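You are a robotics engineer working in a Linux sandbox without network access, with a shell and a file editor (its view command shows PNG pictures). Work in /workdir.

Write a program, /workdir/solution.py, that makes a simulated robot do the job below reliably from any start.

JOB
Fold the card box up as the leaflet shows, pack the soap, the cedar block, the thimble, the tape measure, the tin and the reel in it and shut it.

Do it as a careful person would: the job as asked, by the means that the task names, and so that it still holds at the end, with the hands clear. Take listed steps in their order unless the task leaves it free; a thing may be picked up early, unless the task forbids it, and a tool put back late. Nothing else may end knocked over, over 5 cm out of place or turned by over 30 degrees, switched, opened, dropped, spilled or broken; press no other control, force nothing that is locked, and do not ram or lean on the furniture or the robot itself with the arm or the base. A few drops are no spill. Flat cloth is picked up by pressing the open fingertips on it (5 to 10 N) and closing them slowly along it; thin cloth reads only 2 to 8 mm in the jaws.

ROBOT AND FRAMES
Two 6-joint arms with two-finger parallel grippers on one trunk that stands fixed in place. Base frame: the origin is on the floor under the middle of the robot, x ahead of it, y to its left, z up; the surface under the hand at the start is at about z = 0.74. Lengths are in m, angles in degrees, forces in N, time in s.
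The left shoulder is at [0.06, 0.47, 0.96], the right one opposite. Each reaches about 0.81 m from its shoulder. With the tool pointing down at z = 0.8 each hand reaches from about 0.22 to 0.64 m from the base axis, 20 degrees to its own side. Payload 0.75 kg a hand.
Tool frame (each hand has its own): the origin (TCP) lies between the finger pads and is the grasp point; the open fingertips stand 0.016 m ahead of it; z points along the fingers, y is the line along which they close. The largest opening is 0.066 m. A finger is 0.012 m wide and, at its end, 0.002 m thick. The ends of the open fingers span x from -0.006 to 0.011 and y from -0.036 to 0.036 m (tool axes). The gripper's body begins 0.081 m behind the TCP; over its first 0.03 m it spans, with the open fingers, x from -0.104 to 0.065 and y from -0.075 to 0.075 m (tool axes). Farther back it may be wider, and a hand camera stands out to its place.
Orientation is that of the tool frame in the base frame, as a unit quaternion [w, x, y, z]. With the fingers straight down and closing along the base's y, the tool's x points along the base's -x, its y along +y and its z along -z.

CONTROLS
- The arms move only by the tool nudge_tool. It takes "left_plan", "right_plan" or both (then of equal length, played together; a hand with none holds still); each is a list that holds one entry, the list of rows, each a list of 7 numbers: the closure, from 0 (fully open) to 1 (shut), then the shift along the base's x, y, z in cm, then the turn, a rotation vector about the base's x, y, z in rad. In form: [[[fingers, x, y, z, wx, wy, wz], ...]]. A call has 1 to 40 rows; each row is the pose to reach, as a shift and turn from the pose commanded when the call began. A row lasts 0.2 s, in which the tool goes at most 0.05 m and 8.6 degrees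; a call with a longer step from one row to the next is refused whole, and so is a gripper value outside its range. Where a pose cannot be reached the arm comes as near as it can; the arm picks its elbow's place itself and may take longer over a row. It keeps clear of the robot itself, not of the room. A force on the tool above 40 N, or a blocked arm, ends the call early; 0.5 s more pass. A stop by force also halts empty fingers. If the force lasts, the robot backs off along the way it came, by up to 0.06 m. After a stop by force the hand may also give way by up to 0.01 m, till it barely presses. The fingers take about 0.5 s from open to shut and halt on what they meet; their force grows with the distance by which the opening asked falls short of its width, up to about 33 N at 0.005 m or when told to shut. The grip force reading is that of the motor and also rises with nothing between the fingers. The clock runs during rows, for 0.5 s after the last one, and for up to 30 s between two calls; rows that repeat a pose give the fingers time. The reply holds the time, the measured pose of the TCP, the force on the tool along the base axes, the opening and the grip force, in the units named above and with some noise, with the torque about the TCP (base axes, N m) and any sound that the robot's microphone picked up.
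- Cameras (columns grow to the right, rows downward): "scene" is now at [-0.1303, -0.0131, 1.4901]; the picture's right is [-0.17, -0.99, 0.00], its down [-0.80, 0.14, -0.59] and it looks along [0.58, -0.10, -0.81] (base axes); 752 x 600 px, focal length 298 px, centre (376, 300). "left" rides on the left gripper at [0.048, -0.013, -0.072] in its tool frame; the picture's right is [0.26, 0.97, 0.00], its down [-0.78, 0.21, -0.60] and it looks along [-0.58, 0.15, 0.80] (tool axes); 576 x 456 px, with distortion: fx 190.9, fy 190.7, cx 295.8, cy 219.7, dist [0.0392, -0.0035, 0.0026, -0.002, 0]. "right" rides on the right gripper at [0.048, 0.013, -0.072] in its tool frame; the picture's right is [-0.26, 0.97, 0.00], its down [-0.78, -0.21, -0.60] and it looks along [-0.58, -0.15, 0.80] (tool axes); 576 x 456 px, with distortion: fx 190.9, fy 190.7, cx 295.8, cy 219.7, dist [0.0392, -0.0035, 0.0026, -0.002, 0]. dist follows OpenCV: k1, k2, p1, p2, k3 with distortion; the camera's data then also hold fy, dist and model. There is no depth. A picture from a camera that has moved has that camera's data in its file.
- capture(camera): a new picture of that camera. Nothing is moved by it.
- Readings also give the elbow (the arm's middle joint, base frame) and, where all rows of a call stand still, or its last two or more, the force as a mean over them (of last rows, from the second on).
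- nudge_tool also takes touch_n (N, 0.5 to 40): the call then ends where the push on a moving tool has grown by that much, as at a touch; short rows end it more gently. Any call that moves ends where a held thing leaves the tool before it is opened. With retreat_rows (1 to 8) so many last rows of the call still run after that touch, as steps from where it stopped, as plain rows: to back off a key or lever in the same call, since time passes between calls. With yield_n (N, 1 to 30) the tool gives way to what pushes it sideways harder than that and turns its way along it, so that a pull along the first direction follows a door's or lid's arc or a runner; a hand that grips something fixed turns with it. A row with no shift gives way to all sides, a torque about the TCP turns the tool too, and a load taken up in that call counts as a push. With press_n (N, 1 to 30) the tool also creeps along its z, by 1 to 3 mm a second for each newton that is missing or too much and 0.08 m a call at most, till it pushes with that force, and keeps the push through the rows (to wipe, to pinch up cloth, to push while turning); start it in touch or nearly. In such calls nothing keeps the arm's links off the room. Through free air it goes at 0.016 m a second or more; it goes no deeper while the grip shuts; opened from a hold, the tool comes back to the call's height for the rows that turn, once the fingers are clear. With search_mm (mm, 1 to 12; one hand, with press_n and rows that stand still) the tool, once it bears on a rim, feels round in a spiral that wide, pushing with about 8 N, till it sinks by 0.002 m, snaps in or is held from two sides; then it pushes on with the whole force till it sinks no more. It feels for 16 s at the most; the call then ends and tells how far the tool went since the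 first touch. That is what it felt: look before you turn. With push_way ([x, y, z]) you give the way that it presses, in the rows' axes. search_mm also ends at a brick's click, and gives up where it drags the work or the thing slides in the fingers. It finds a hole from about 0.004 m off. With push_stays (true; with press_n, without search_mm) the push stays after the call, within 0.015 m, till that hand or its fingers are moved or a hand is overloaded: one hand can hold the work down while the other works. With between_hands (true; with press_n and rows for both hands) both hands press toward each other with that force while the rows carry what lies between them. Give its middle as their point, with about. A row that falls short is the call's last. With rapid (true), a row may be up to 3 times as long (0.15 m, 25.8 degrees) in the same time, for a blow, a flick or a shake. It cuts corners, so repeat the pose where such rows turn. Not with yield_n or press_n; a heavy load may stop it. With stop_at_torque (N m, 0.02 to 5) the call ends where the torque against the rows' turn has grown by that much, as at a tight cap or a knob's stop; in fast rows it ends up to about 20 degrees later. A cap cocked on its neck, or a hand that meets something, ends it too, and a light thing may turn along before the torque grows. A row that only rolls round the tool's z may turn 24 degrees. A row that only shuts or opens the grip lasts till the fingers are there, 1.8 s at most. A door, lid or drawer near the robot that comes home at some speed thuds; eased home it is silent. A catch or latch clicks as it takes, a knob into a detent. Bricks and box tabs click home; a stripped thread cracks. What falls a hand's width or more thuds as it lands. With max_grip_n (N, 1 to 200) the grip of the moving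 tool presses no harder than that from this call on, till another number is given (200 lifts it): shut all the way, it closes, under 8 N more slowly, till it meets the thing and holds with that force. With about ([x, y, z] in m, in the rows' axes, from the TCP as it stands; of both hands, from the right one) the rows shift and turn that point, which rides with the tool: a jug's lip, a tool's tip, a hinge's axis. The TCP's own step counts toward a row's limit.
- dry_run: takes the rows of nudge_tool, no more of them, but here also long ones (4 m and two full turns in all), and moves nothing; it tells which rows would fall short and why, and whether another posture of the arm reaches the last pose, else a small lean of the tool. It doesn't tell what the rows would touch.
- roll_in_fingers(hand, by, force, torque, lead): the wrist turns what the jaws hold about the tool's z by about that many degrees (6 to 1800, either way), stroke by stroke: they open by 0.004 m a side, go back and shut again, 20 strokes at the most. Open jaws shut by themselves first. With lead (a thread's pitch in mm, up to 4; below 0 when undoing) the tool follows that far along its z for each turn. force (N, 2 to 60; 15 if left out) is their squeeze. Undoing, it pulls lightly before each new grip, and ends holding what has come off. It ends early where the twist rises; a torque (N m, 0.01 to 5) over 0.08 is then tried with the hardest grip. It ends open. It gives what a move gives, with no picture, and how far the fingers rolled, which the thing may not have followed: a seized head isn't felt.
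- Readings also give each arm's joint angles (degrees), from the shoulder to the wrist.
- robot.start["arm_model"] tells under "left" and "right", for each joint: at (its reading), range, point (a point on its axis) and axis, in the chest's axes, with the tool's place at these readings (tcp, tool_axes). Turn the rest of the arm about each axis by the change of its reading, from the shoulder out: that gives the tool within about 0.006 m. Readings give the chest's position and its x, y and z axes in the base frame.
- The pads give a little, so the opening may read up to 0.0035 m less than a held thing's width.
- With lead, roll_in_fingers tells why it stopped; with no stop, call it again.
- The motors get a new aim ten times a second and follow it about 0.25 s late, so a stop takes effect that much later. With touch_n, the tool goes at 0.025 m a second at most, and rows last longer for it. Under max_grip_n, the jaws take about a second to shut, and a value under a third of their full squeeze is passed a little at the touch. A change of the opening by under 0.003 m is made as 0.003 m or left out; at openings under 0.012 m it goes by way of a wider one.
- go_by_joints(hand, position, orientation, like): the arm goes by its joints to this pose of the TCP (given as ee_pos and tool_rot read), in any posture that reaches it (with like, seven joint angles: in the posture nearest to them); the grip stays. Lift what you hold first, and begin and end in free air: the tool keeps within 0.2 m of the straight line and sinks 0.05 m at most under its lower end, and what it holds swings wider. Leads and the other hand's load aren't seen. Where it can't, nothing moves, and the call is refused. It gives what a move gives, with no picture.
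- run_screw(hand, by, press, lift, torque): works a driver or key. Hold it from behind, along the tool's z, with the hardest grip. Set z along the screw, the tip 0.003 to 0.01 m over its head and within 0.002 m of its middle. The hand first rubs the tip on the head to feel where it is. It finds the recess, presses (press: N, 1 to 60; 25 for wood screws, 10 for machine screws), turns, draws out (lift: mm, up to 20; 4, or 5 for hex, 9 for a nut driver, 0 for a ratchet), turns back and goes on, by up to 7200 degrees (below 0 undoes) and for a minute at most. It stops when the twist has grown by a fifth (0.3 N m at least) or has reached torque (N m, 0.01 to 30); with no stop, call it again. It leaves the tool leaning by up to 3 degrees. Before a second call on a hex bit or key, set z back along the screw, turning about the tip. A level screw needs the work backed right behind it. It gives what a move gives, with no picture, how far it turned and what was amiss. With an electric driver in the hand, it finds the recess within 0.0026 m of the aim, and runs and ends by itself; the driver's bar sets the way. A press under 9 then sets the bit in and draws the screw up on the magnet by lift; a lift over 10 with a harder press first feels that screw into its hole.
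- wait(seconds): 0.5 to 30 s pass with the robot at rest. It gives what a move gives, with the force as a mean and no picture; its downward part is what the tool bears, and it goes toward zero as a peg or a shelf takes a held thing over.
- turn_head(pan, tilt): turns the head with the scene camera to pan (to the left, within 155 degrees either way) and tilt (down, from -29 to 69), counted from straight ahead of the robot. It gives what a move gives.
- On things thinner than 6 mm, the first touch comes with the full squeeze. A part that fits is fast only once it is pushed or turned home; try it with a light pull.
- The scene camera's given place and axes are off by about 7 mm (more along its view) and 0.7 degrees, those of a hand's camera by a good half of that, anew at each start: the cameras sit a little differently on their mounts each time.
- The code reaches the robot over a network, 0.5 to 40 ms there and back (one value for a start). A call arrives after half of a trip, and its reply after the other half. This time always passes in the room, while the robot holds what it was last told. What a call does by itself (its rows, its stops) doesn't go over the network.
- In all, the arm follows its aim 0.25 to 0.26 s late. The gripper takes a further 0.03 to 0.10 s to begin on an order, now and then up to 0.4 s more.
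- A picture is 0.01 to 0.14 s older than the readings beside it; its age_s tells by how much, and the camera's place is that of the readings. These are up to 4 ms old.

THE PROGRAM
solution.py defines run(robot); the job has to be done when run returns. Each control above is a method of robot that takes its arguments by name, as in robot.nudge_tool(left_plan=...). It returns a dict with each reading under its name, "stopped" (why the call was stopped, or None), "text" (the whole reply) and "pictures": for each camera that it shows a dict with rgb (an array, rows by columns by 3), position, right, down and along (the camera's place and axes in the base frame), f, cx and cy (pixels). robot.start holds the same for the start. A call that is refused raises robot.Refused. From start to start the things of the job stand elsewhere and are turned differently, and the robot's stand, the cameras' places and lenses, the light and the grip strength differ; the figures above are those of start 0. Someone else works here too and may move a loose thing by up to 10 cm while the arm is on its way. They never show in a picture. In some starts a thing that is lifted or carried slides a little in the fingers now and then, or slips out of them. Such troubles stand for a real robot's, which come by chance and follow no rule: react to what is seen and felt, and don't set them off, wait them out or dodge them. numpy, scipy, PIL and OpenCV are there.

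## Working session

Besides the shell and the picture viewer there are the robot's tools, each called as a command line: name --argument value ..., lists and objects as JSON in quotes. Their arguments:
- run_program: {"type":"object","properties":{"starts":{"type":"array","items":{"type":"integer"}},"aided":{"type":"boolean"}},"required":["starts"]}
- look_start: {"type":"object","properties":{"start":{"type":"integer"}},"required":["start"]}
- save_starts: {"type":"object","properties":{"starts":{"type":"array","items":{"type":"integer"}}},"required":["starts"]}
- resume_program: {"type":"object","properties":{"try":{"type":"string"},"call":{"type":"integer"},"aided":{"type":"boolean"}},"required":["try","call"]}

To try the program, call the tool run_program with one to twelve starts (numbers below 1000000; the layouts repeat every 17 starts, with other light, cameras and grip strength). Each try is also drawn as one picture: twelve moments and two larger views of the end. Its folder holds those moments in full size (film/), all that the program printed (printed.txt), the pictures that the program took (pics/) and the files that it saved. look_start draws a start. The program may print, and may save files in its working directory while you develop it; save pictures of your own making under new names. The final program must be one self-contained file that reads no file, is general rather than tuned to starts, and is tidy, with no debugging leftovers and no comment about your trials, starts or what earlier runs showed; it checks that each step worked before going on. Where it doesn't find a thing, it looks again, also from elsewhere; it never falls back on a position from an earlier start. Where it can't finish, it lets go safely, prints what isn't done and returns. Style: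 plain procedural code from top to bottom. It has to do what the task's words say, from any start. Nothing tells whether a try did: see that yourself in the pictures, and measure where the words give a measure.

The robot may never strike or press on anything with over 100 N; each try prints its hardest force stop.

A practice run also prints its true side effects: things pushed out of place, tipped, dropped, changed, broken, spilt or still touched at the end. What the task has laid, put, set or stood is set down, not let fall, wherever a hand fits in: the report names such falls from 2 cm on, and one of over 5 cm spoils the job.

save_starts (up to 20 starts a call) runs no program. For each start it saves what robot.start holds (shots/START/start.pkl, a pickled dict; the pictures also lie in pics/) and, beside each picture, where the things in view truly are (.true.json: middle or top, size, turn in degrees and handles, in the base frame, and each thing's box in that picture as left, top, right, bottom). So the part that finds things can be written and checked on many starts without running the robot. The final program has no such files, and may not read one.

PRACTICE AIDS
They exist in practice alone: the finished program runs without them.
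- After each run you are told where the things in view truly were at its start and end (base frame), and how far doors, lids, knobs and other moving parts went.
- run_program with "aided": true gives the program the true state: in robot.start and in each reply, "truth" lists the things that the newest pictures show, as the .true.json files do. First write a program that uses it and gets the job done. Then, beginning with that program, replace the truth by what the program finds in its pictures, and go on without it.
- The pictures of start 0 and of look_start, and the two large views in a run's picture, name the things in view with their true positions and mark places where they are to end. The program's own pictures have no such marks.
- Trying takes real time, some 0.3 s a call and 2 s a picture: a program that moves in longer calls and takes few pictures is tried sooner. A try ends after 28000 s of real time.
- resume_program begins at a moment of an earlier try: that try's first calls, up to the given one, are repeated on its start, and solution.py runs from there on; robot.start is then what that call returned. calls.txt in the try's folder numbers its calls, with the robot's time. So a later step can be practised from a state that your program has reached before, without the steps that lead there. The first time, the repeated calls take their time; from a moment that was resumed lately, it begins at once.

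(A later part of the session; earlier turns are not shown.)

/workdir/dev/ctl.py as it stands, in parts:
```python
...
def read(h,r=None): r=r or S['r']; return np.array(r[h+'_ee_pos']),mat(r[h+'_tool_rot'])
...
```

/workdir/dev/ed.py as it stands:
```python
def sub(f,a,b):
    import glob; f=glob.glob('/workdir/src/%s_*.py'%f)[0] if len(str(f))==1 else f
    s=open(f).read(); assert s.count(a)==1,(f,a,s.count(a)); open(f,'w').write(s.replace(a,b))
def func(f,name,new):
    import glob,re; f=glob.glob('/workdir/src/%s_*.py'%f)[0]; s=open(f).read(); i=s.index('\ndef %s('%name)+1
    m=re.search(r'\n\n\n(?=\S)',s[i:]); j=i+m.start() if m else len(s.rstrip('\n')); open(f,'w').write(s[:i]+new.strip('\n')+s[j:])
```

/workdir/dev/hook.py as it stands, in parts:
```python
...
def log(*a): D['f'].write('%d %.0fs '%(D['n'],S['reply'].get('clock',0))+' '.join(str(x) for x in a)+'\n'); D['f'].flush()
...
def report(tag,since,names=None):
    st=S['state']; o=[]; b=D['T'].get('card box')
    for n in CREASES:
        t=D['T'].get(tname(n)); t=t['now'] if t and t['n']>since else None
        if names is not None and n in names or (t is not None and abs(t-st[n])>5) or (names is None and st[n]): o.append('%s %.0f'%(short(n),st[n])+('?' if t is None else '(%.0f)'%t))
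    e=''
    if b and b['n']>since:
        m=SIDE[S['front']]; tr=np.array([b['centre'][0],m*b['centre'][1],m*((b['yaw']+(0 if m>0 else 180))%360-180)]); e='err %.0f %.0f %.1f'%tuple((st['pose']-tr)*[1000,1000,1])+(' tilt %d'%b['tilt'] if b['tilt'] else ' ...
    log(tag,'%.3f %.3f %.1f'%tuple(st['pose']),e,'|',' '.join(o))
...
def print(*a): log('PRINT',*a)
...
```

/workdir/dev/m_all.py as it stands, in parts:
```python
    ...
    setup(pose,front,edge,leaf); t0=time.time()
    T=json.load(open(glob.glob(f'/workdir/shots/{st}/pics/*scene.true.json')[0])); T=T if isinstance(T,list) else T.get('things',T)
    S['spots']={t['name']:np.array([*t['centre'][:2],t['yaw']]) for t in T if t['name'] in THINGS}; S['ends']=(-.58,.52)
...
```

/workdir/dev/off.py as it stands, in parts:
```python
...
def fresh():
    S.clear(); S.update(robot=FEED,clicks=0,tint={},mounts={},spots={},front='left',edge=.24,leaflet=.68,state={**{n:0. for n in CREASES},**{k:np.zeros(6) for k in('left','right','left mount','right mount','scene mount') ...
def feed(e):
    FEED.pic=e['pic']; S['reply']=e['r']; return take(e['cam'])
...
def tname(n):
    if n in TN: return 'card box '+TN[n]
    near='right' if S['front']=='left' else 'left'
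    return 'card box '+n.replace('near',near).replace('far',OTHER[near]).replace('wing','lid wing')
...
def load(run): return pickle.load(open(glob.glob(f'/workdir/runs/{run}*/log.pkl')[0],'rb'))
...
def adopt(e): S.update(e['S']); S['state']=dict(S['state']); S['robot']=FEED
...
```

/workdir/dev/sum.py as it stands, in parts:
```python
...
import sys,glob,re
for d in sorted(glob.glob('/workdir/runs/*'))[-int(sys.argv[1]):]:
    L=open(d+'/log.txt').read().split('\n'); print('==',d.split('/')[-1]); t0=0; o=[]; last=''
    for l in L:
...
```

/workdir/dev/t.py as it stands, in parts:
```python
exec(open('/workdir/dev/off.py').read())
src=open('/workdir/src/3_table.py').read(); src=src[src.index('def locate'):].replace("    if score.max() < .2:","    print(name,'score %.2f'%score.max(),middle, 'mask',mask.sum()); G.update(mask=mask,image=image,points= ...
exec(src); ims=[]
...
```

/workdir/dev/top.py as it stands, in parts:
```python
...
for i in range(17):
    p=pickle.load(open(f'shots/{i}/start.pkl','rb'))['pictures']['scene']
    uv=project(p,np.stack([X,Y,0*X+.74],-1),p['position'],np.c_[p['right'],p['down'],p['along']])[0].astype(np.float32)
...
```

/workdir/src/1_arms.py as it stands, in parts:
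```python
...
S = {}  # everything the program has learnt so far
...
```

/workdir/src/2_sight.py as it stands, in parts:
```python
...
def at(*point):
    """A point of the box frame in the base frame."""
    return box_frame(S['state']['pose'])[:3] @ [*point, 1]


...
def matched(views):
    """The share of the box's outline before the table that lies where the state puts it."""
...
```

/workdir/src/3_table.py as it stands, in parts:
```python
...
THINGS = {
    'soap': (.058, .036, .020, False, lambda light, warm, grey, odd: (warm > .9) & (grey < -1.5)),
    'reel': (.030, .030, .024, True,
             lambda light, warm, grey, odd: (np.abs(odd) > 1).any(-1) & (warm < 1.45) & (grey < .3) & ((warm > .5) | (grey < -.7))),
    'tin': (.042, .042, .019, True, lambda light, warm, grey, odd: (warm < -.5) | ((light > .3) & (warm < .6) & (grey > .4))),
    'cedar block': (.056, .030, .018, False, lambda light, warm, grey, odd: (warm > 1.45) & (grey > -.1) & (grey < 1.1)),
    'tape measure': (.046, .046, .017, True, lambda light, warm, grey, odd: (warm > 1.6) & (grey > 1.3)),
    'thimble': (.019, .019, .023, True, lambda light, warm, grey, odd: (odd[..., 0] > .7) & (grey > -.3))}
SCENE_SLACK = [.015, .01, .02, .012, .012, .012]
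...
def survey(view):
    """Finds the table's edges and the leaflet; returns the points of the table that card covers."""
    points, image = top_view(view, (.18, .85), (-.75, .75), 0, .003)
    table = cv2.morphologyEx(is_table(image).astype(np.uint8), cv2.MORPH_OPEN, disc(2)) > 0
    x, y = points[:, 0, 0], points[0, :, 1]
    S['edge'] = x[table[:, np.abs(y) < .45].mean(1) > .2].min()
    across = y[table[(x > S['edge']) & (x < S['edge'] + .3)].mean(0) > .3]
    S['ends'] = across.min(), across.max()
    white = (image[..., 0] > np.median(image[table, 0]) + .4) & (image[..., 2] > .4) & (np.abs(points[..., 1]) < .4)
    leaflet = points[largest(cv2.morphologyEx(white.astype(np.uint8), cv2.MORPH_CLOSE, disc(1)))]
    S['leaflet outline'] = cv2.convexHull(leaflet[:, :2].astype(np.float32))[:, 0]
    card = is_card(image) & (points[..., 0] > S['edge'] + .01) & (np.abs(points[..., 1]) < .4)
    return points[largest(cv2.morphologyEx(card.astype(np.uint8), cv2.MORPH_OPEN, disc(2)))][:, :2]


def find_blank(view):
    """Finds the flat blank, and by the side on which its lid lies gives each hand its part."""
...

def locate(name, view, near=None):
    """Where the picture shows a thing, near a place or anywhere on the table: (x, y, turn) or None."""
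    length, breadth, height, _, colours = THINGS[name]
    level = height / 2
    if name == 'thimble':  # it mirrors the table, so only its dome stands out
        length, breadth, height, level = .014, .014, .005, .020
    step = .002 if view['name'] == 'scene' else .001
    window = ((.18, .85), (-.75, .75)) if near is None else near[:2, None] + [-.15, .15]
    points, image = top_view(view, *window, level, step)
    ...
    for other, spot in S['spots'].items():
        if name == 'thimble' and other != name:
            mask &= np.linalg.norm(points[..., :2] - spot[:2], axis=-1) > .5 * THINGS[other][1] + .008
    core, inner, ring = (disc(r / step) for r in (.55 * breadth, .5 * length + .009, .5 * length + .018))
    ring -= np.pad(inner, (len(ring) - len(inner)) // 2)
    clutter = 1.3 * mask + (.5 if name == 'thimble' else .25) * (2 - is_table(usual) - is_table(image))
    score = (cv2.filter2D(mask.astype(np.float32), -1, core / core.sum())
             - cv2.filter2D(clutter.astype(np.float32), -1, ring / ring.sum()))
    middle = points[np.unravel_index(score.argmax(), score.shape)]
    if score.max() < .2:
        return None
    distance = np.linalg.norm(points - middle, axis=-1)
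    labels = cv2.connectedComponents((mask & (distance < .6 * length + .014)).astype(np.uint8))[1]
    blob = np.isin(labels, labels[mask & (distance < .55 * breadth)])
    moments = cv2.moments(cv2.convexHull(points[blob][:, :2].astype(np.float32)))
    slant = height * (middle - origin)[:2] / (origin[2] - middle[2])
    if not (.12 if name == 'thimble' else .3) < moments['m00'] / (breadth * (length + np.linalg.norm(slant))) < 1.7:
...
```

View /workdir/dev/v.png

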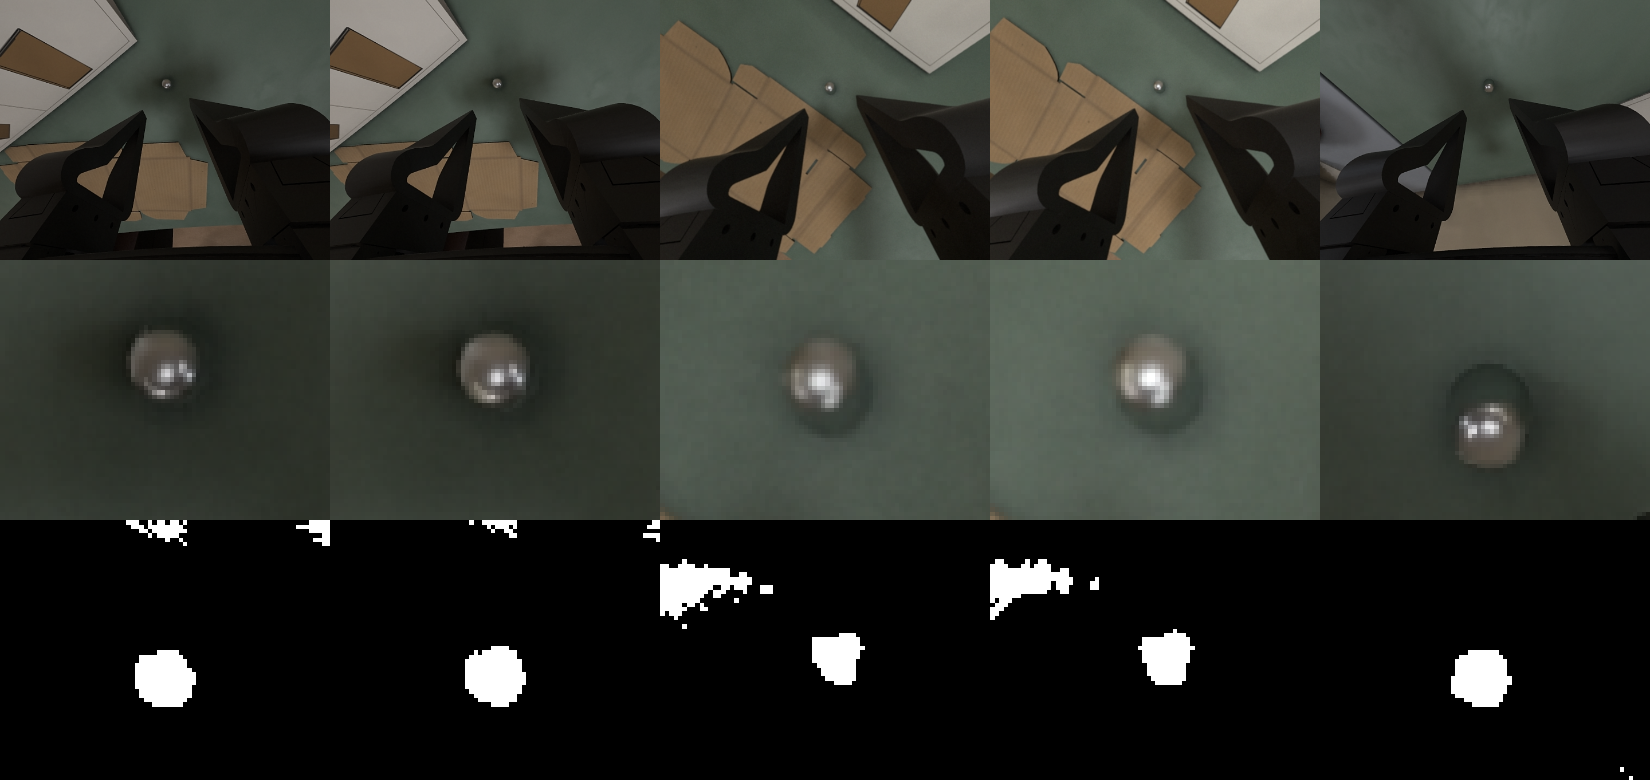

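```bash
cd /workdir && cat > dev/loc.py <<'EOF'
# offline test of locate() on logged pictures
exec(open('/workdir/dev/off.py').read())
import os,collections
if not os.path.exists('/tmp/loc.pkl') or 'new' in sys.argv:
    C=[]
    for d in sorted(glob.glob('/workdir/runs/*')):
        if int(d.split('/')[-1][:3])<81 or not os.path.exists(d+'/log.txt'): continue
        seen=set()
        for l in open(d+'/log.txt'):
            w=l.split()
            if len(w)>3 and w[2]=='locate' and w[0] not in seen and os.path.exists(d+'/dv/%04d.pkl'%int(w[0])):
                seen.add(w[0]); name=next(n for n in THINGS if n in l); C.append((d+'/dv/%04d.pkl'%int(w[0]),name))
    pickle.dump(C,open('/tmp/loc.pkl','wb'))
C=pickle.load(open('/tmp/loc.pkl','rb')); R=collections.Counter(); only=[a for a in sys.argv[1:] if a in THINGS] or THINGS
src=open('/workdir/src/3_table.py').read(); src=src[src.index('def locate'):].replace("    middle = points[","    G.update(score=score,points=points)\n    middle = points["); G={}; exec(src); M=[]
for f,name in C:
    e=pickle.load(open(f,'rb'))
    if not e['truth'] or 'leaflet outline' not in e['S']: continue
    adopt(e); T={t['name']:t for t in e['truth']}; v=None; S['refuted']=[]
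    for n in ([k for k in THINGS if k not in S['packed']] if e['cam']=='scene' else [name]):
        if n not in T or n not in only: continue
        v=v or feed(e); t=np.array(T[n]['centre'][:2])
        if e['cam']=='scene': S['spots']={k:np.array([*T[k]['centre'][:2],0]) for k in THINGS if k in T and k!=n}
        r=locate(n,v,None if e['cam']=='scene' else np.array([*t+.01,0])); ok=r is not None and np.linalg.norm(r[:2]-t)<.02
        R[n,e['cam']=='scene',bool(ok)]+=1; near=np.linalg.norm(G['points'][...,:2]-t,axis=-1)<.03
        a,b=G['score'][near].max(),G['score'][~near].max()
        if not ok or a-b<.15: print(f[14:],e['cam'],n,'ok' if ok else 'BAD',r,t,'%.2f %.2f'%(a,b),G['points'][~near][G['score'][~near].argmax()][:2])
print(sorted(R.items()))
EOF
time python3 dev/loc.py new | cut -c1-170
```

```text
081_start1/dv/0076.pkl right thimble ok [  0.296  -0.311 155.005] [ 0.299 -0.313] 0.78 0.78 [ 0.318 -0.254]
081_start9/dv/0658.pkl scene thimble ok [  0.508  -0.427 155.768] [ 0.511 -0.423] 0.88 0.76 [ 0.342 -0.19 ]
081_start9/dv/0759.pkl right thimble ok [ 0.509 -0.429 46.833] [ 0.511 -0.423] 0.88 0.79 [ 0.589 -0.485]
090_start1/dv/0069.pkl right thimble ok [   0.296   -0.311 -171.357] [ 0.299 -0.313] 0.81 0.78 [ 0.319 -0.251]
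090_start1/dv/0651.pkl right thimble ok [ 0.288 -0.402 98.086] [ 0.292 -0.405] 0.81 0.77 [ 0.328 -0.282]
096_start13/dv/0687.pkl scene cedar block ok [  0.38   -0.348 176.529] [ 0.366 -0.343] 0.78 0.65 [ 0.396 -0.35 ]
096_start13/dv/0723.pkl scene cedar block ok [  0.379  -0.346 177.296] [ 0.365 -0.34 ] 0.74 0.63 [ 0.394 -0.348]
096_start13/dv/0739.pkl scene cedar block ok [  0.379  -0.344 177.745] [ 0.365 -0.338] 0.74 0.61 [ 0.394 -0.346]
096_start13/dv/0755.pkl scene cedar block ok [  0.379  -0.341 178.959] [ 0.365 -0.335] 0.74 0.63 [ 0.394 -0.344]
096_start6/dv/0666.pkl right thimble ok [   0.474   -0.4   -144.142] [ 0.481 -0.399] 0.92 0.78 [ 0.549 -0.451]
097_start3/dv/0032.pkl right thimble ok [   0.664   -0.242 -137.271] [ 0.665 -0.249] 0.91 0.83 [ 0.618 -0.2  ]
097_start3/dv/0036.pkl right thimble ok [ 0.664 -0.242 47.782] [ 0.665 -0.249] 0.83 0.71 [ 0.672 -0.33 ]
097_start3/dv/0196.pkl scene thimble ok [  0.547  -0.398 150.735] [ 0.56  -0.407] 0.91 0.82 [ 0.238 -0.3  ]
097_start4/dv/0032.pkl right thimble BAD None [ 0.281 -0.293] 0.76 0.76 [ 0.331 -0.277]
097_start4/dv/0046.pkl right thimble ok [  0.357  -0.419 146.021] [ 0.356 -0.416] 0.95 0.80 [ 0.4   -0.483]
097_start4/dv/0205.pkl right tape measure BAD None [ 0.251 -0.349] 0.18 0.00 [ 0.354 -0.385]
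097_start4/dv/0217.pkl right tape measure BAD None [ 0.251 -0.349] 0.18 0.00 [ 0.374 -0.351]
098_start20/dv/0029.pkl scene thimble BAD [ 0.24  -0.319 89.293] [ 0.665 -0.249] 0.70 0.76 [ 0.24  -0.318]
098_start20/dv/0071.pkl scene thimble ok [  0.659  -0.242 145.09 ] [ 0.665 -0.249] 0.70 0.67 [ 0.24 -0.32]
098_start20/dv/0098.pkl right thimble BAD None [ 0.665 -0.249] 0.87 0.94 [ 0.618 -0.202]
098_start20/dv/0110.pkl right thimble BAD None [ 0.665 -0.249] 0.88 0.92 [ 0.616 -0.201]
098_start20/dv/0698.pkl right thimble ok [ 0.624 -0.402 89.941] [ 0.622 -0.407] 0.86 0.80 [ 0.724 -0.478]
098_start21/dv/0080.pkl right thimble ok [ 0.283 -0.294 57.901] [ 0.281 -0.293] 0.81 0.76 [ 0.331 -0.329]
098_start21/dv/0660.pkl right thimble BAD None [ 0.287 -0.447] 0.75 0.75 [ 0.327 -0.426]
098_start26/dv/0651.pkl scene thimble ok [   0.509   -0.429 -141.929] [ 0.511 -0.423] 0.97 0.96 [ 0.342 -0.26 ]
098_start26/dv/0740.pkl right thimble ok [   0.509   -0.429 -163.234] [ 0.511 -0.423] 0.82 0.78 [ 0.585 -0.487]
098_start28/dv/0029.pkl scene thimble ok [   0.621   -0.062 -173.987] [ 0.63  -0.059] 0.94 0.79 [ 0.284 -0.32 ]
098_start28/dv/0089.pkl right thimble BAD None [ 0.63  -0.059] 0.62 0.80 [ 0.608 -0.099]
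098_start28/dv/0120.pkl right thimble BAD None [ 0.63  -0.059] 0.68 0.79 [ 0.608 -0.103]
[(('cedar block', False, True), 28), (('cedar block', True, True), 75), (('reel', False, True), 33), (('reel', True, True), 70), (('soap', False, True), 25), (('soap', Tr
real	0m54.904s
user	1m42.868s
sys	0m3.518s
```

```bash
cd /workdir && cat > dev/t.py <<'EOF'
exec(open('/workdir/dev/off.py').read())
C=pickle.load(open('/tmp/loc.pkl','rb'))
src=open('/workdir/src/3_table.py').read(); src=src[src.index('def locate'):].replace("    middle = points[","    G.update(score=score,points=points,mask=mask,odd=odd,image=image,usual=usual)\n    middle = points["); G={}; exec(src); done=set()
for f,name in C:
    e=pickle.load(open(f,'rb'))
    if not e['truth'] or 'leaflet outline' not in e['S']: continue
    adopt(e); T={t['name']:t for t in e['truth']}; n='thimble'
    if n not in T or n in S['packed'] or (e['cam']!='scene' and name!=n): continue
    key=(f.split('/')[3].split('_')[1],e['cam'],e['n']>300)
    if key in done: continue
    done.add(key); v=feed(e); t=np.array(T[n]['centre'][:2])
    if e['cam']=='scene': S['spots']={k:np.array([*T[k]['centre'][:2],0]) for k in THINGS if k in T and k!=n}
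    locate(n,v,None if e['cam']=='scene' else np.array([*t+.01,0])); P=G['points'][...,:2]; near=np.linalg.norm(P-t,axis=-1)<.03; o=''
    for m in (near,~near):
        c=P[m][G['score'][m].argmax()]; k=G['mask']&(np.linalg.norm(P-c,axis=-1)<.008)
        o+=' | %.2f '%G['score'][m].max()+('max %.1f odd %s img %s'%(G['odd'][k][:,0].max(),G['odd'][k].mean(0).round(1),G['image'][k].mean(0)[1:].round(1)) if k.any() else '')
    print(f[14:-4].replace('/dv/',':'),e['cam'][0],o)
EOF
python3 dev/t.py | cut -c1-170
```

```text
081_start1:0029 s  | 0.79 max 4.2 odd [2.2 0.6 1.8] img [0.1 0.7] | 0.44 max 2.7 odd [2.  3.3 0.8] img [2.  0.5]
081_start1:0076 r  | 0.78 max 8.5 odd [3.5 0.9 2. ] img [0.4 0.5] | 0.78 max 2.1 odd [ 1.3 -0.2  0.1] img [ 0. -0.]
081_start13:0029 s  | 0.91 max 4.3 odd [2.5 0.4 1.8] img [0.  0.7] | 0.46 max 1.9 odd [1.2 4.4 1. ] img [1.7 0.5]
081_start13:0059 r  | 0.85 max 8.1 odd [3.6 0.8 2. ] img [0.2 0.7] | 0.39 max 1.0 odd [ 0.8 -0.   0. ] img [-0.  0.]
081_start6:0029 s  | 0.97 max 4.5 odd [2.5 0.4 1.8] img [0.1 0.6] | 0.45 max 2.6 odd [1.8 2.6 0.6] img [1.4 0.3]
081_start6:0058 r  | 0.93 max 9.1 odd [4.  0.8 1.9] img [0.2 0.6] | 0.76 max 1.3 odd [ 1.  0. -0.] img [-0. -0.]
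081_start9:0029 s  | 0.88 max 4.4 odd [2.  0.5 1.8] img [0.1 0.6] | 0.38 max 2.4 odd [1.5 2.7 0.7] img [1.  0.3]
081_start9:0658 s  | 0.88 max 4.2 odd [2.  0.5 1.7] img [0.1 0.6] | 0.76 max 4.7 odd [ 2.9 -0.1  0.3] img [ 0. -0.]
081_start9:0759 r  | 0.88 max 9.1 odd [3.6 0.7 1.8] img [0.2 0.7] | 0.79 max 1.7 odd [ 1.1 -0.1  0.1] img [-0.  0.]
090_start1:0558 s  | 0.85 max 4.3 odd [2.4 0.5 2. ] img [0.1 0.7] | 0.45 max 2.9 odd [2.2 3.2 0.9] img [1.9 0.5]
090_start1:0651 r  | 0.81 max 8.9 odd [3.3 0.9 1.9] img [0.4 0.5] | 0.77 max 5.8 odd [ 3.2 -0.5 -0.1] img [-0.  -0.1]
096_start13:0615 s  | 0.97 max 4.2 odd [2.3 0.5 1.7] img [0.1 0.6] | 0.77 max 1.0 odd [0.8 0.1 0.1] img [-0.   0.2]
096_start6:0559 s  | 0.91 max 3.4 odd [2.1 0.3 2. ] img [0.  0.7] | 0.75 max 1.4 odd [ 1.1 -0.1  0.2] img [ 0.1 -0. ]
096_start6:0666 r  | 0.92 max 8.6 odd [3.9 0.8 1.9] img [0.2 0.6] | 0.78 max 1.5 odd [1.2 0.  0. ] img [-0. -0.]
097_start3:0029 s  | 1.00 max 3.6 odd [1.7 0.6 1.3] img [0.1 0.4] | 0.57 max 0.9 odd [0.8 0.  0. ] img [-0.   0.1]
097_start3:0032 r  | 0.91 max 9.1 odd [3.8 0.8 2. ] img [0.3 0.6] | 0.83 max 1.3 odd [0.9 0.  0.1] img [-0.   0.1]
097_start4:0029 s  | 0.61 max 3.3 odd [1.8 0.1 1.7] img [0.  0.6] | 0.26 max 2.7 odd [2.2 0.1 0.8] img [0.2 0.7]
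097_start4:0032 r  | 0.76 max 7.4 odd [3.  0.7 1.9] img [0.3 0.6] | 0.76 max 1.6 odd [ 1.2 -0.1  0. ] img [-0. -0.]
098_start20:0029 s  | 0.70 max 3.6 odd [2.  0.5 1.6] img [0.1 0.5] | 0.76 max 0.9 odd [0.8 0.  0.1] img [-0.   0.1]
098_start20:0098 r  | 0.87 max 9.4 odd [3.8 0.8 2. ] img [0.3 0.5] | 0.94 max 1.3 odd [ 1.  -0.   0.1] img [-0.   0.1]
098_start20:0613 s  | 0.79 max 3.0 odd [1.6 0.7 1.5] img [0.2 0.5] | 0.48 max 2.7 odd [2.  3.3 0.7] img [1.9 0.4]
098_start20:0698 r  | 0.86 max 9.0 odd [3.5 0.9 1.7] img [0.3 0.5] | 0.80 max 1.5 odd [ 1.  -0.   0.1] img [ 0.  -0.1]
098_start21:0029 s  | 0.70 max 4.2 odd [2.3 0.5 1.8] img [0.1 0.7] | 0.33 max 1.5 odd [1.2 0.1 0.6] img [0.7 0.3]
098_start21:0080 r  | 0.81 max 8.3 odd [3.3 0.8 2. ] img [0.3 0.6] | 0.76 max 1.3 odd [ 1.  -0.   0.1] img [0. 0.]
098_start21:0568 s  | 0.67 max 3.4 odd [1.9 0.5 1.9] img [0.1 0.7] | 0.37 max 2.7 odd [1.9 2.9 0.6] img [1.6 0.4]
098_start21:0660 r  | 0.75 max 7.5 odd [2.9 0.8 1.8] img [0.3 0.6] | 0.75 max 1.0 odd [ 0.8 -0.   0.1] img [-0.   0.1]
098_start26:0029 s  | 0.97 max 2.6 odd [1.5 0.5 1.4] img [0.1 0.5] | 0.41 max 1.8 odd [1.4 2.6 0.6] img [1.5 0.5]
098_start26:0651 s  | 0.97 max 2.5 odd [1.7 0.4 1.2] img [0.1 0.5] | 0.96 max 1.7 odd [ 1.2 -0.1  0.1] img [0. 0.]
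098_start26:0740 r  | 0.82 max 9.2 odd [3.5 0.9 1.8] img [0.2 0.7] | 0.78 max 1.3 odd [ 0.9 -0.1  0.1] img [-0.  0.]
098_start28:0029 s  | 0.94 max 3.9 odd [2.1 0.4 1.4] img [0.1 0.5] | 0.79 max 1.0 odd [ 0.8 -0.1  0.2] img [-0.   0.1]
098_start28:0089 r  | 0.62 max 7.1 odd [2.9 0.9 1.8] img [0.2 0.6] | 0.80 max 1.1 odd [ 0.9 -0.   0.1] img [0. 0.]
```

```bash
cd /workdir && python3 - <<'EOF'
exec(open('dev/ed.py').read())
sub(3,"(odd[..., 0] > .7) & (grey > -.3))}","(odd[..., ::2] > [.7, .5]).all(-1) & (warm < .9))}")
EOF
sed -i 's/a-b<.15/a-b<.3/' dev/loc.py; python3 dev/loc.py thimble | cut -c1-170; ls shots | wc -l
```

```text
098_start21/dv/0093.pkl scene thimble ok [   0.287   -0.446 -139.462] [ 0.287 -0.447] 0.61 0.32 [ 0.842 -0.162]
[(('thimble', False, True), 27), (('thimble', True, True), 75)]
17
```

save_starts --starts '[100,101,102,103,104,105,106,107,108,109,110,111,112,113,114,115,116,117,118,119]'

```text
shots/100: start.pkl, pics/000_scene.true.json, pics/000_right.true.json, pics/000_left.true.json
shots/101: start.pkl, pics/000_scene.true.json, pics/000_right.true.json, pics/000_left.true.json
shots/102: start.pkl, pics/000_scene.true.json, pics/000_right.true.json, pics/000_left.true.json
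shots/103: start.pkl, pics/000_scene.true.json, pics/000_right.true.json, pics/000_left.true.json
shots/104: start.pkl, pics/000_scene.true.json, pics/000_right.true.json, pics/000_left.true.json
shots/105: start.pkl, pics/000_scene.true.json, pics/000_right.true.json, pics/000_left.true.json
shots/106: start.pkl, pics/000_scene.true.json, pics/000_right.true.json, pics/000_left.true.json
shots/107: start.pkl, pics/000_scene.true.json, pics/000_right.true.json, pics/000_left.true.json
shots/108: start.pkl, pics/000_scene.true.json, pics/000_right.true.json, pics/000_left.true.json
shots/109: start.pkl, pics/000_scene.true.json, pics/000_right.true.json, pics/000_left.true.json
shots/110: start.pkl, pics/000_scene.true.json, pics/000_right.true.json, pics/000_left.true.json
shots/111: start.pkl, pics/000_scene.true.json, pics/000_right.true.json, pics/000_left.true.json
shots/112: start.pkl, pics/000_scene.true.json, pics/000_right.true.json, pics/000_left.true.json
shots/113: start.pkl, pics/000_scene.true.json, pics/000_right.true.json, pics/000_left.true.json
shots/114: start.pkl, pics/000_scene.true.json, pics/000_right.true.json, pics/000_left.true.json
shots/115: start.pkl, pics/000_scene.true.json, pics/000_right.true.json, pics/000_left.true.json
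shots/116: start.pkl, pics/000_scene.true.json, pics/000_right.true.json, pics/000_left.true.json
shots/117: start.pkl, pics/000_scene.true.json, pics/000_right.true.json, pics/000_left.true.json
shots/118: start.pkl, pics/000_scene.true.json, pics/000_right.true.json, pics/000_left.true.json
shots/119: start.pkl, pics/000_scene.true.json, pics/000_right.true.json, pics/000_left.true.json
```

```bash
cd /workdir && cat > dev/shots.py <<'EOF'
# find_blank + locate on the saved starts' scene pictures
exec(open('/workdir/dev/off.py').read())
src=open('/workdir/src/3_table.py').read(); src=src[src.index('def locate'):].replace("    middle = points[","    G.update(score=score,points=points)\n    middle = points["); G={}; exec(src)
for d in sorted(glob.glob('/workdir/shots/*'),key=lambda d:int(d.split('/')[-1])):
    if int(d.split('/')[-1])<int(sys.argv[1]): continue
    r=pickle.load(open(d+'/start.pkl','rb')); T=json.load(open(glob.glob(d+'/pics/*scene.true.json')[0])); T=T if isinstance(T,list) else T.get('things',T); T={t['name']:t for t in T}
    fresh(); S['packed']=[]; v=feed(dict(pic=r['pictures']['scene'],r=r,cam='scene')); o=''
    try: ok=find_blank(v); survey(v)
    except RuntimeError as e: print(d,e); continue
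    off=at(0,0,0)[:2]-T['card box']['centre'][:2]
    for n in THINGS:
        s=locate(n,v)
        if s is not None: S['spots'][n]=s
        if n not in T: o+=' [%s hidden%s]'%(n,'' if s is None else ' FALSE %.2f %s'%(G['score'].max(),s[:2])); continue
        t=np.array(T[n]['centre'][:2])+off; near=np.linalg.norm(G['points'][...,:2]-t,axis=-1)<.04; a,b=G['score'][near].max(),G['score'][~near].max()
        if s is None or np.linalg.norm(s[:2]-t)>.025 or a-b<.2: o+=' [%s %s %.2f %.2f]'%(n,'NONE' if s is None else 'err %.0f'%(1000*np.linalg.norm(s[:2]-t)),a,b)
    if o or not ok: print(d[15:],ok,'%.2f'%matched([v]),o)
EOF
timeout 560 python3 dev/shots.py 0
```

```text
3 True 0.99  [tin NONE 0.02 0.21] [thimble err 6 0.48 0.32]
4 True 0.99  [tin err 2 0.21 0.18]
6 True 0.99  [tape measure NONE -0.19 0.00]
11 True 0.99  [tin NONE -0.31 0.09] [tape measure NONE 0.12 0.00]
13 True 1.00  [tape measure NONE 0.17 0.00]
100 True 1.00  [thimble err 4 0.76 0.59]
102 True 0.99  [reel NONE 0.15 0.27] [thimble err 167 0.18 0.48]
103 True 1.00  [thimble err 4 0.76 0.65]
105 True 1.00  [thimble NONE 0.00 0.19]
106 True 1.00  [tin err 3 0.65 0.49]
108 True 0.99  [tape measure NONE 0.07 0.00] [thimble err 1 0.73 0.62]
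111 True 0.99  [thimble err 3 0.73 0.53]
113 True 0.99  [thimble err 468 -0.01 0.52]
115 True 0.99  [tape measure NONE 0.17 0.00]
118 True 1.00  [thimble err 3 0.79 0.60]
119 True 0.99  [thimble err 620 -0.16 0.62]
```

```bash
cd /workdir && cat > dev/t.py <<'EOF'
import json,glob,cv2,numpy as np
ims=[]
for s,n in ((3,'tin'),(6,'tape measure'),(11,'tin'),(11,'tape measure'),(13,'tape measure'),(102,'reel'),(102,'thimble'),(105,'thimble'),(108,'tape measure'),(113,'thimble'),(115,'tape measure'),(119,'thimble')):
    T=json.load(open(glob.glob(f'/workdir/shots/{s}/pics/*scene.true.json')[0])); T=T if isinstance(T,list) else T.get('things',T); t=[t for t in T if t['name']==n][0]
    b=[v for k,v in t.items() if 'box' in k][0]; x,y=int((b[0]+b[2])/2),int((b[1]+b[3])/2); im=cv2.imread(f'/workdir/shots/{s}/pics/000_scene.png')
    c=cv2.resize(im[y-30:y+30,x-35:x+35],(280,240),interpolation=cv2.INTER_CUBIC); cv2.putText(c,f'{s} {n}',(3,15),0,.5,(255,255,0),1); cv2.circle(c,(140,120),36,(255,255,0),1); ims.append(c)
cv2.imwrite('/workdir/dev/v.png',np.vstack([np.hstack(ims[:6]),np.hstack(ims[6:])]))
EOF
python3 dev/t.py
```

```text
Traceback (most recent call last):
  File "/workdir/dev/t.py", line 5, in <module>
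    b=[v for k,v in t.items() if 'box' in k][0]; x,y=int((b[0]+b[2])/2),int((b[1]+b[3])/2); im=cv2.imread(f'/workdir/shots/{s}/pics/000_scene.png')
      ~~~~~~~~~~~~~~~~~~~~~~~~~~~~~~~~~~~~~~^^^
IndexError: list index out of range
```

View /workdir/dev/v.png

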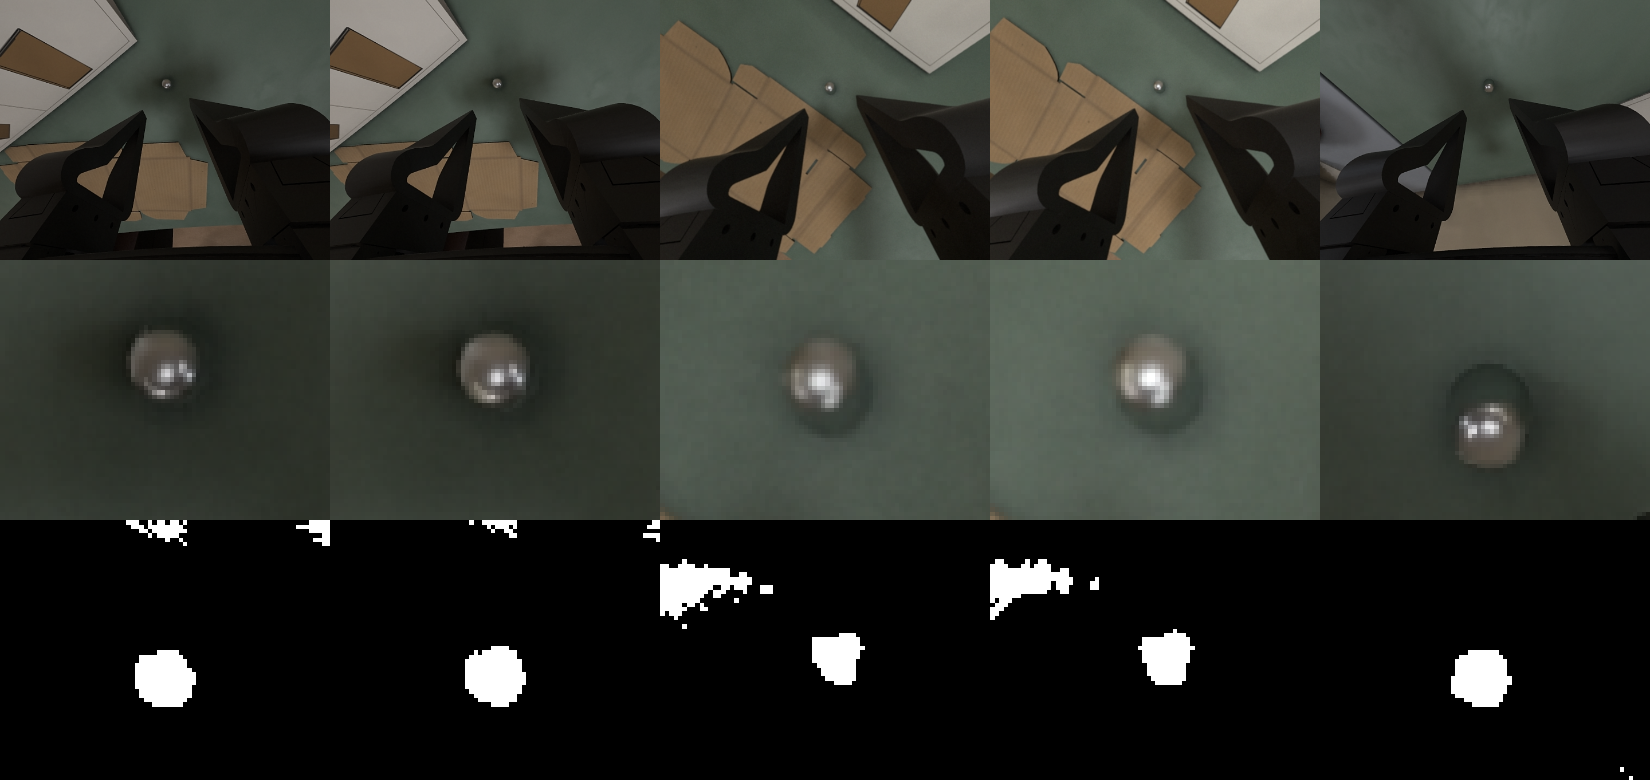

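```bash
cd /workdir && sed -i "s/if 'box' in k\]/if isinstance(v,list) and len(v)==4]/; s/000_scene.png')/000_scene.png'); im=im if im is not None else 0/" dev/t.py && python3 dev/t.py; python3 -c "
import json;T=json.load(open('/workdir/shots/102/pics/000_scene.true.json'));print(str(T)[:300])"
```

```text
{'time_s': 0.0, 'things': [{'name': 'card box', 'centre': [0.425, 0.047, 0.741], 'size': [0.193, 0.163, 0.003], 'yaw': 144.0, 'tilt': 0, 'foot_top_z': [0.74, 0.743], 'box': [284, 300, 384, 383]}, {'name': 'soap', 'centre': [0.531, 0.334, 0.75], 'size': [0.058, 0.036, 0.02], 'yaw': 32.0, 'tilt': 0, 'Traceback (most recent call last):
  File "/workdir/dev/t.py", line 5, in <module>
    b=[v for k,v in t.items() if isinstance(v,list) and len(v)==4][0]; x,y=int((b[0]+b[2])/2),int((b[1]+b[3])/2); im=cv2.imread(f'/workdir/shots/{s}/pics/000_scene.png'); im=im if im is not None else 0
      ~~~~~~~~~~~~~~~~~~~~~~~~~~~~~~~~~~~~~~~~~~~~~~~~~~~~~~~~~~~~^^^
IndexError: list index out of range
```

View /workdir/dev/v.png

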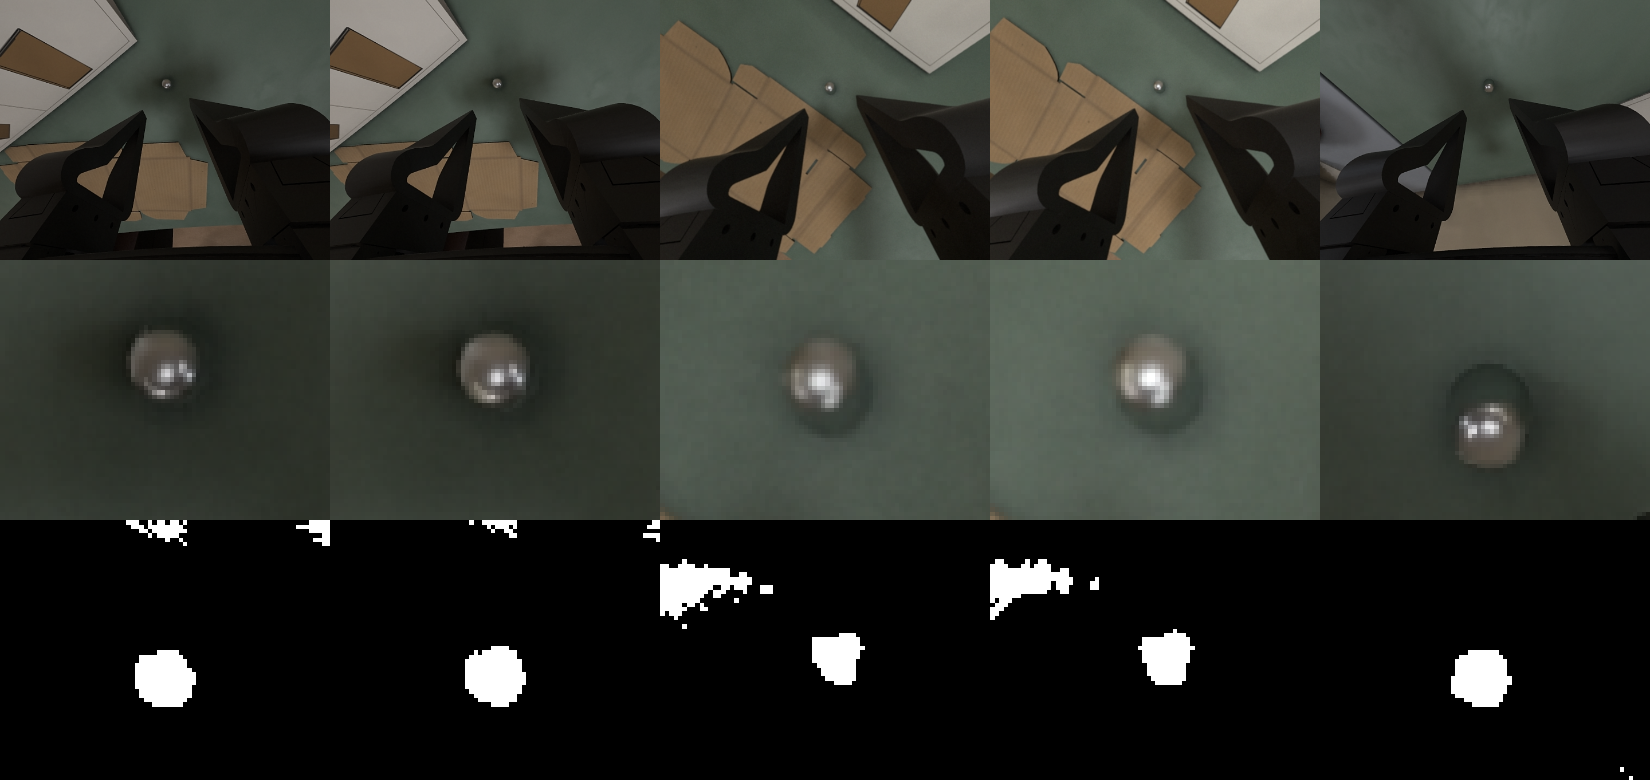

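```bash
cd /workdir && python3 - <<'EOF'
import json,glob
for s,n in ((3,'tin'),(6,'tape measure'),(11,'tin'),(11,'tape measure'),(13,'tape measure'),(102,'reel'),(102,'thimble'),(105,'thimble'),(108,'tape measure'),(113,'thimble'),(115,'tape measure'),(119,'thimble')):
    t=[t for t in json.load(open(f'/workdir/shots/{s}/pics/000_scene.true.json'))['things'] if t['name']==n][0]; print(s,n,{k:v for k,v in t.items() if k not in('name','size','yaw','tilt','foot_top_z')})
EOF
```

```text
3 tin {'centre': [0.578, 0.314, 0.749], 'box': [272, 301, 288, 313]}
6 tape measure {'centre': [0.703, -0.363, 0.748]}
11 tin {'centre': [0.736, 0.34, 0.749]}
11 tape measure {'centre': [0.63, -0.293, 0.748], 'box': [446, 244, 454, 257]}
13 tape measure {'centre': [0.698, -0.305, 0.748], 'box': [523, 292, 536, 299]}
102 reel {'centre': [0.571, 0.256, 0.752]}
102 thimble {'centre': [0.721, -0.424, 0.751]}
105 thimble {'centre': [0.665, -0.249, 0.751]}
108 tape measure {'centre': [0.703, -0.363, 0.748], 'box': [519, 294, 529, 299]}
113 thimble {'centre': [0.63, -0.059, 0.751]}
115 tape measure {'centre': [0.698, -0.305, 0.748], 'box': [482, 267, 495, 273]}
119 thimble {'centre': [0.721, -0.424, 0.751]}
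```

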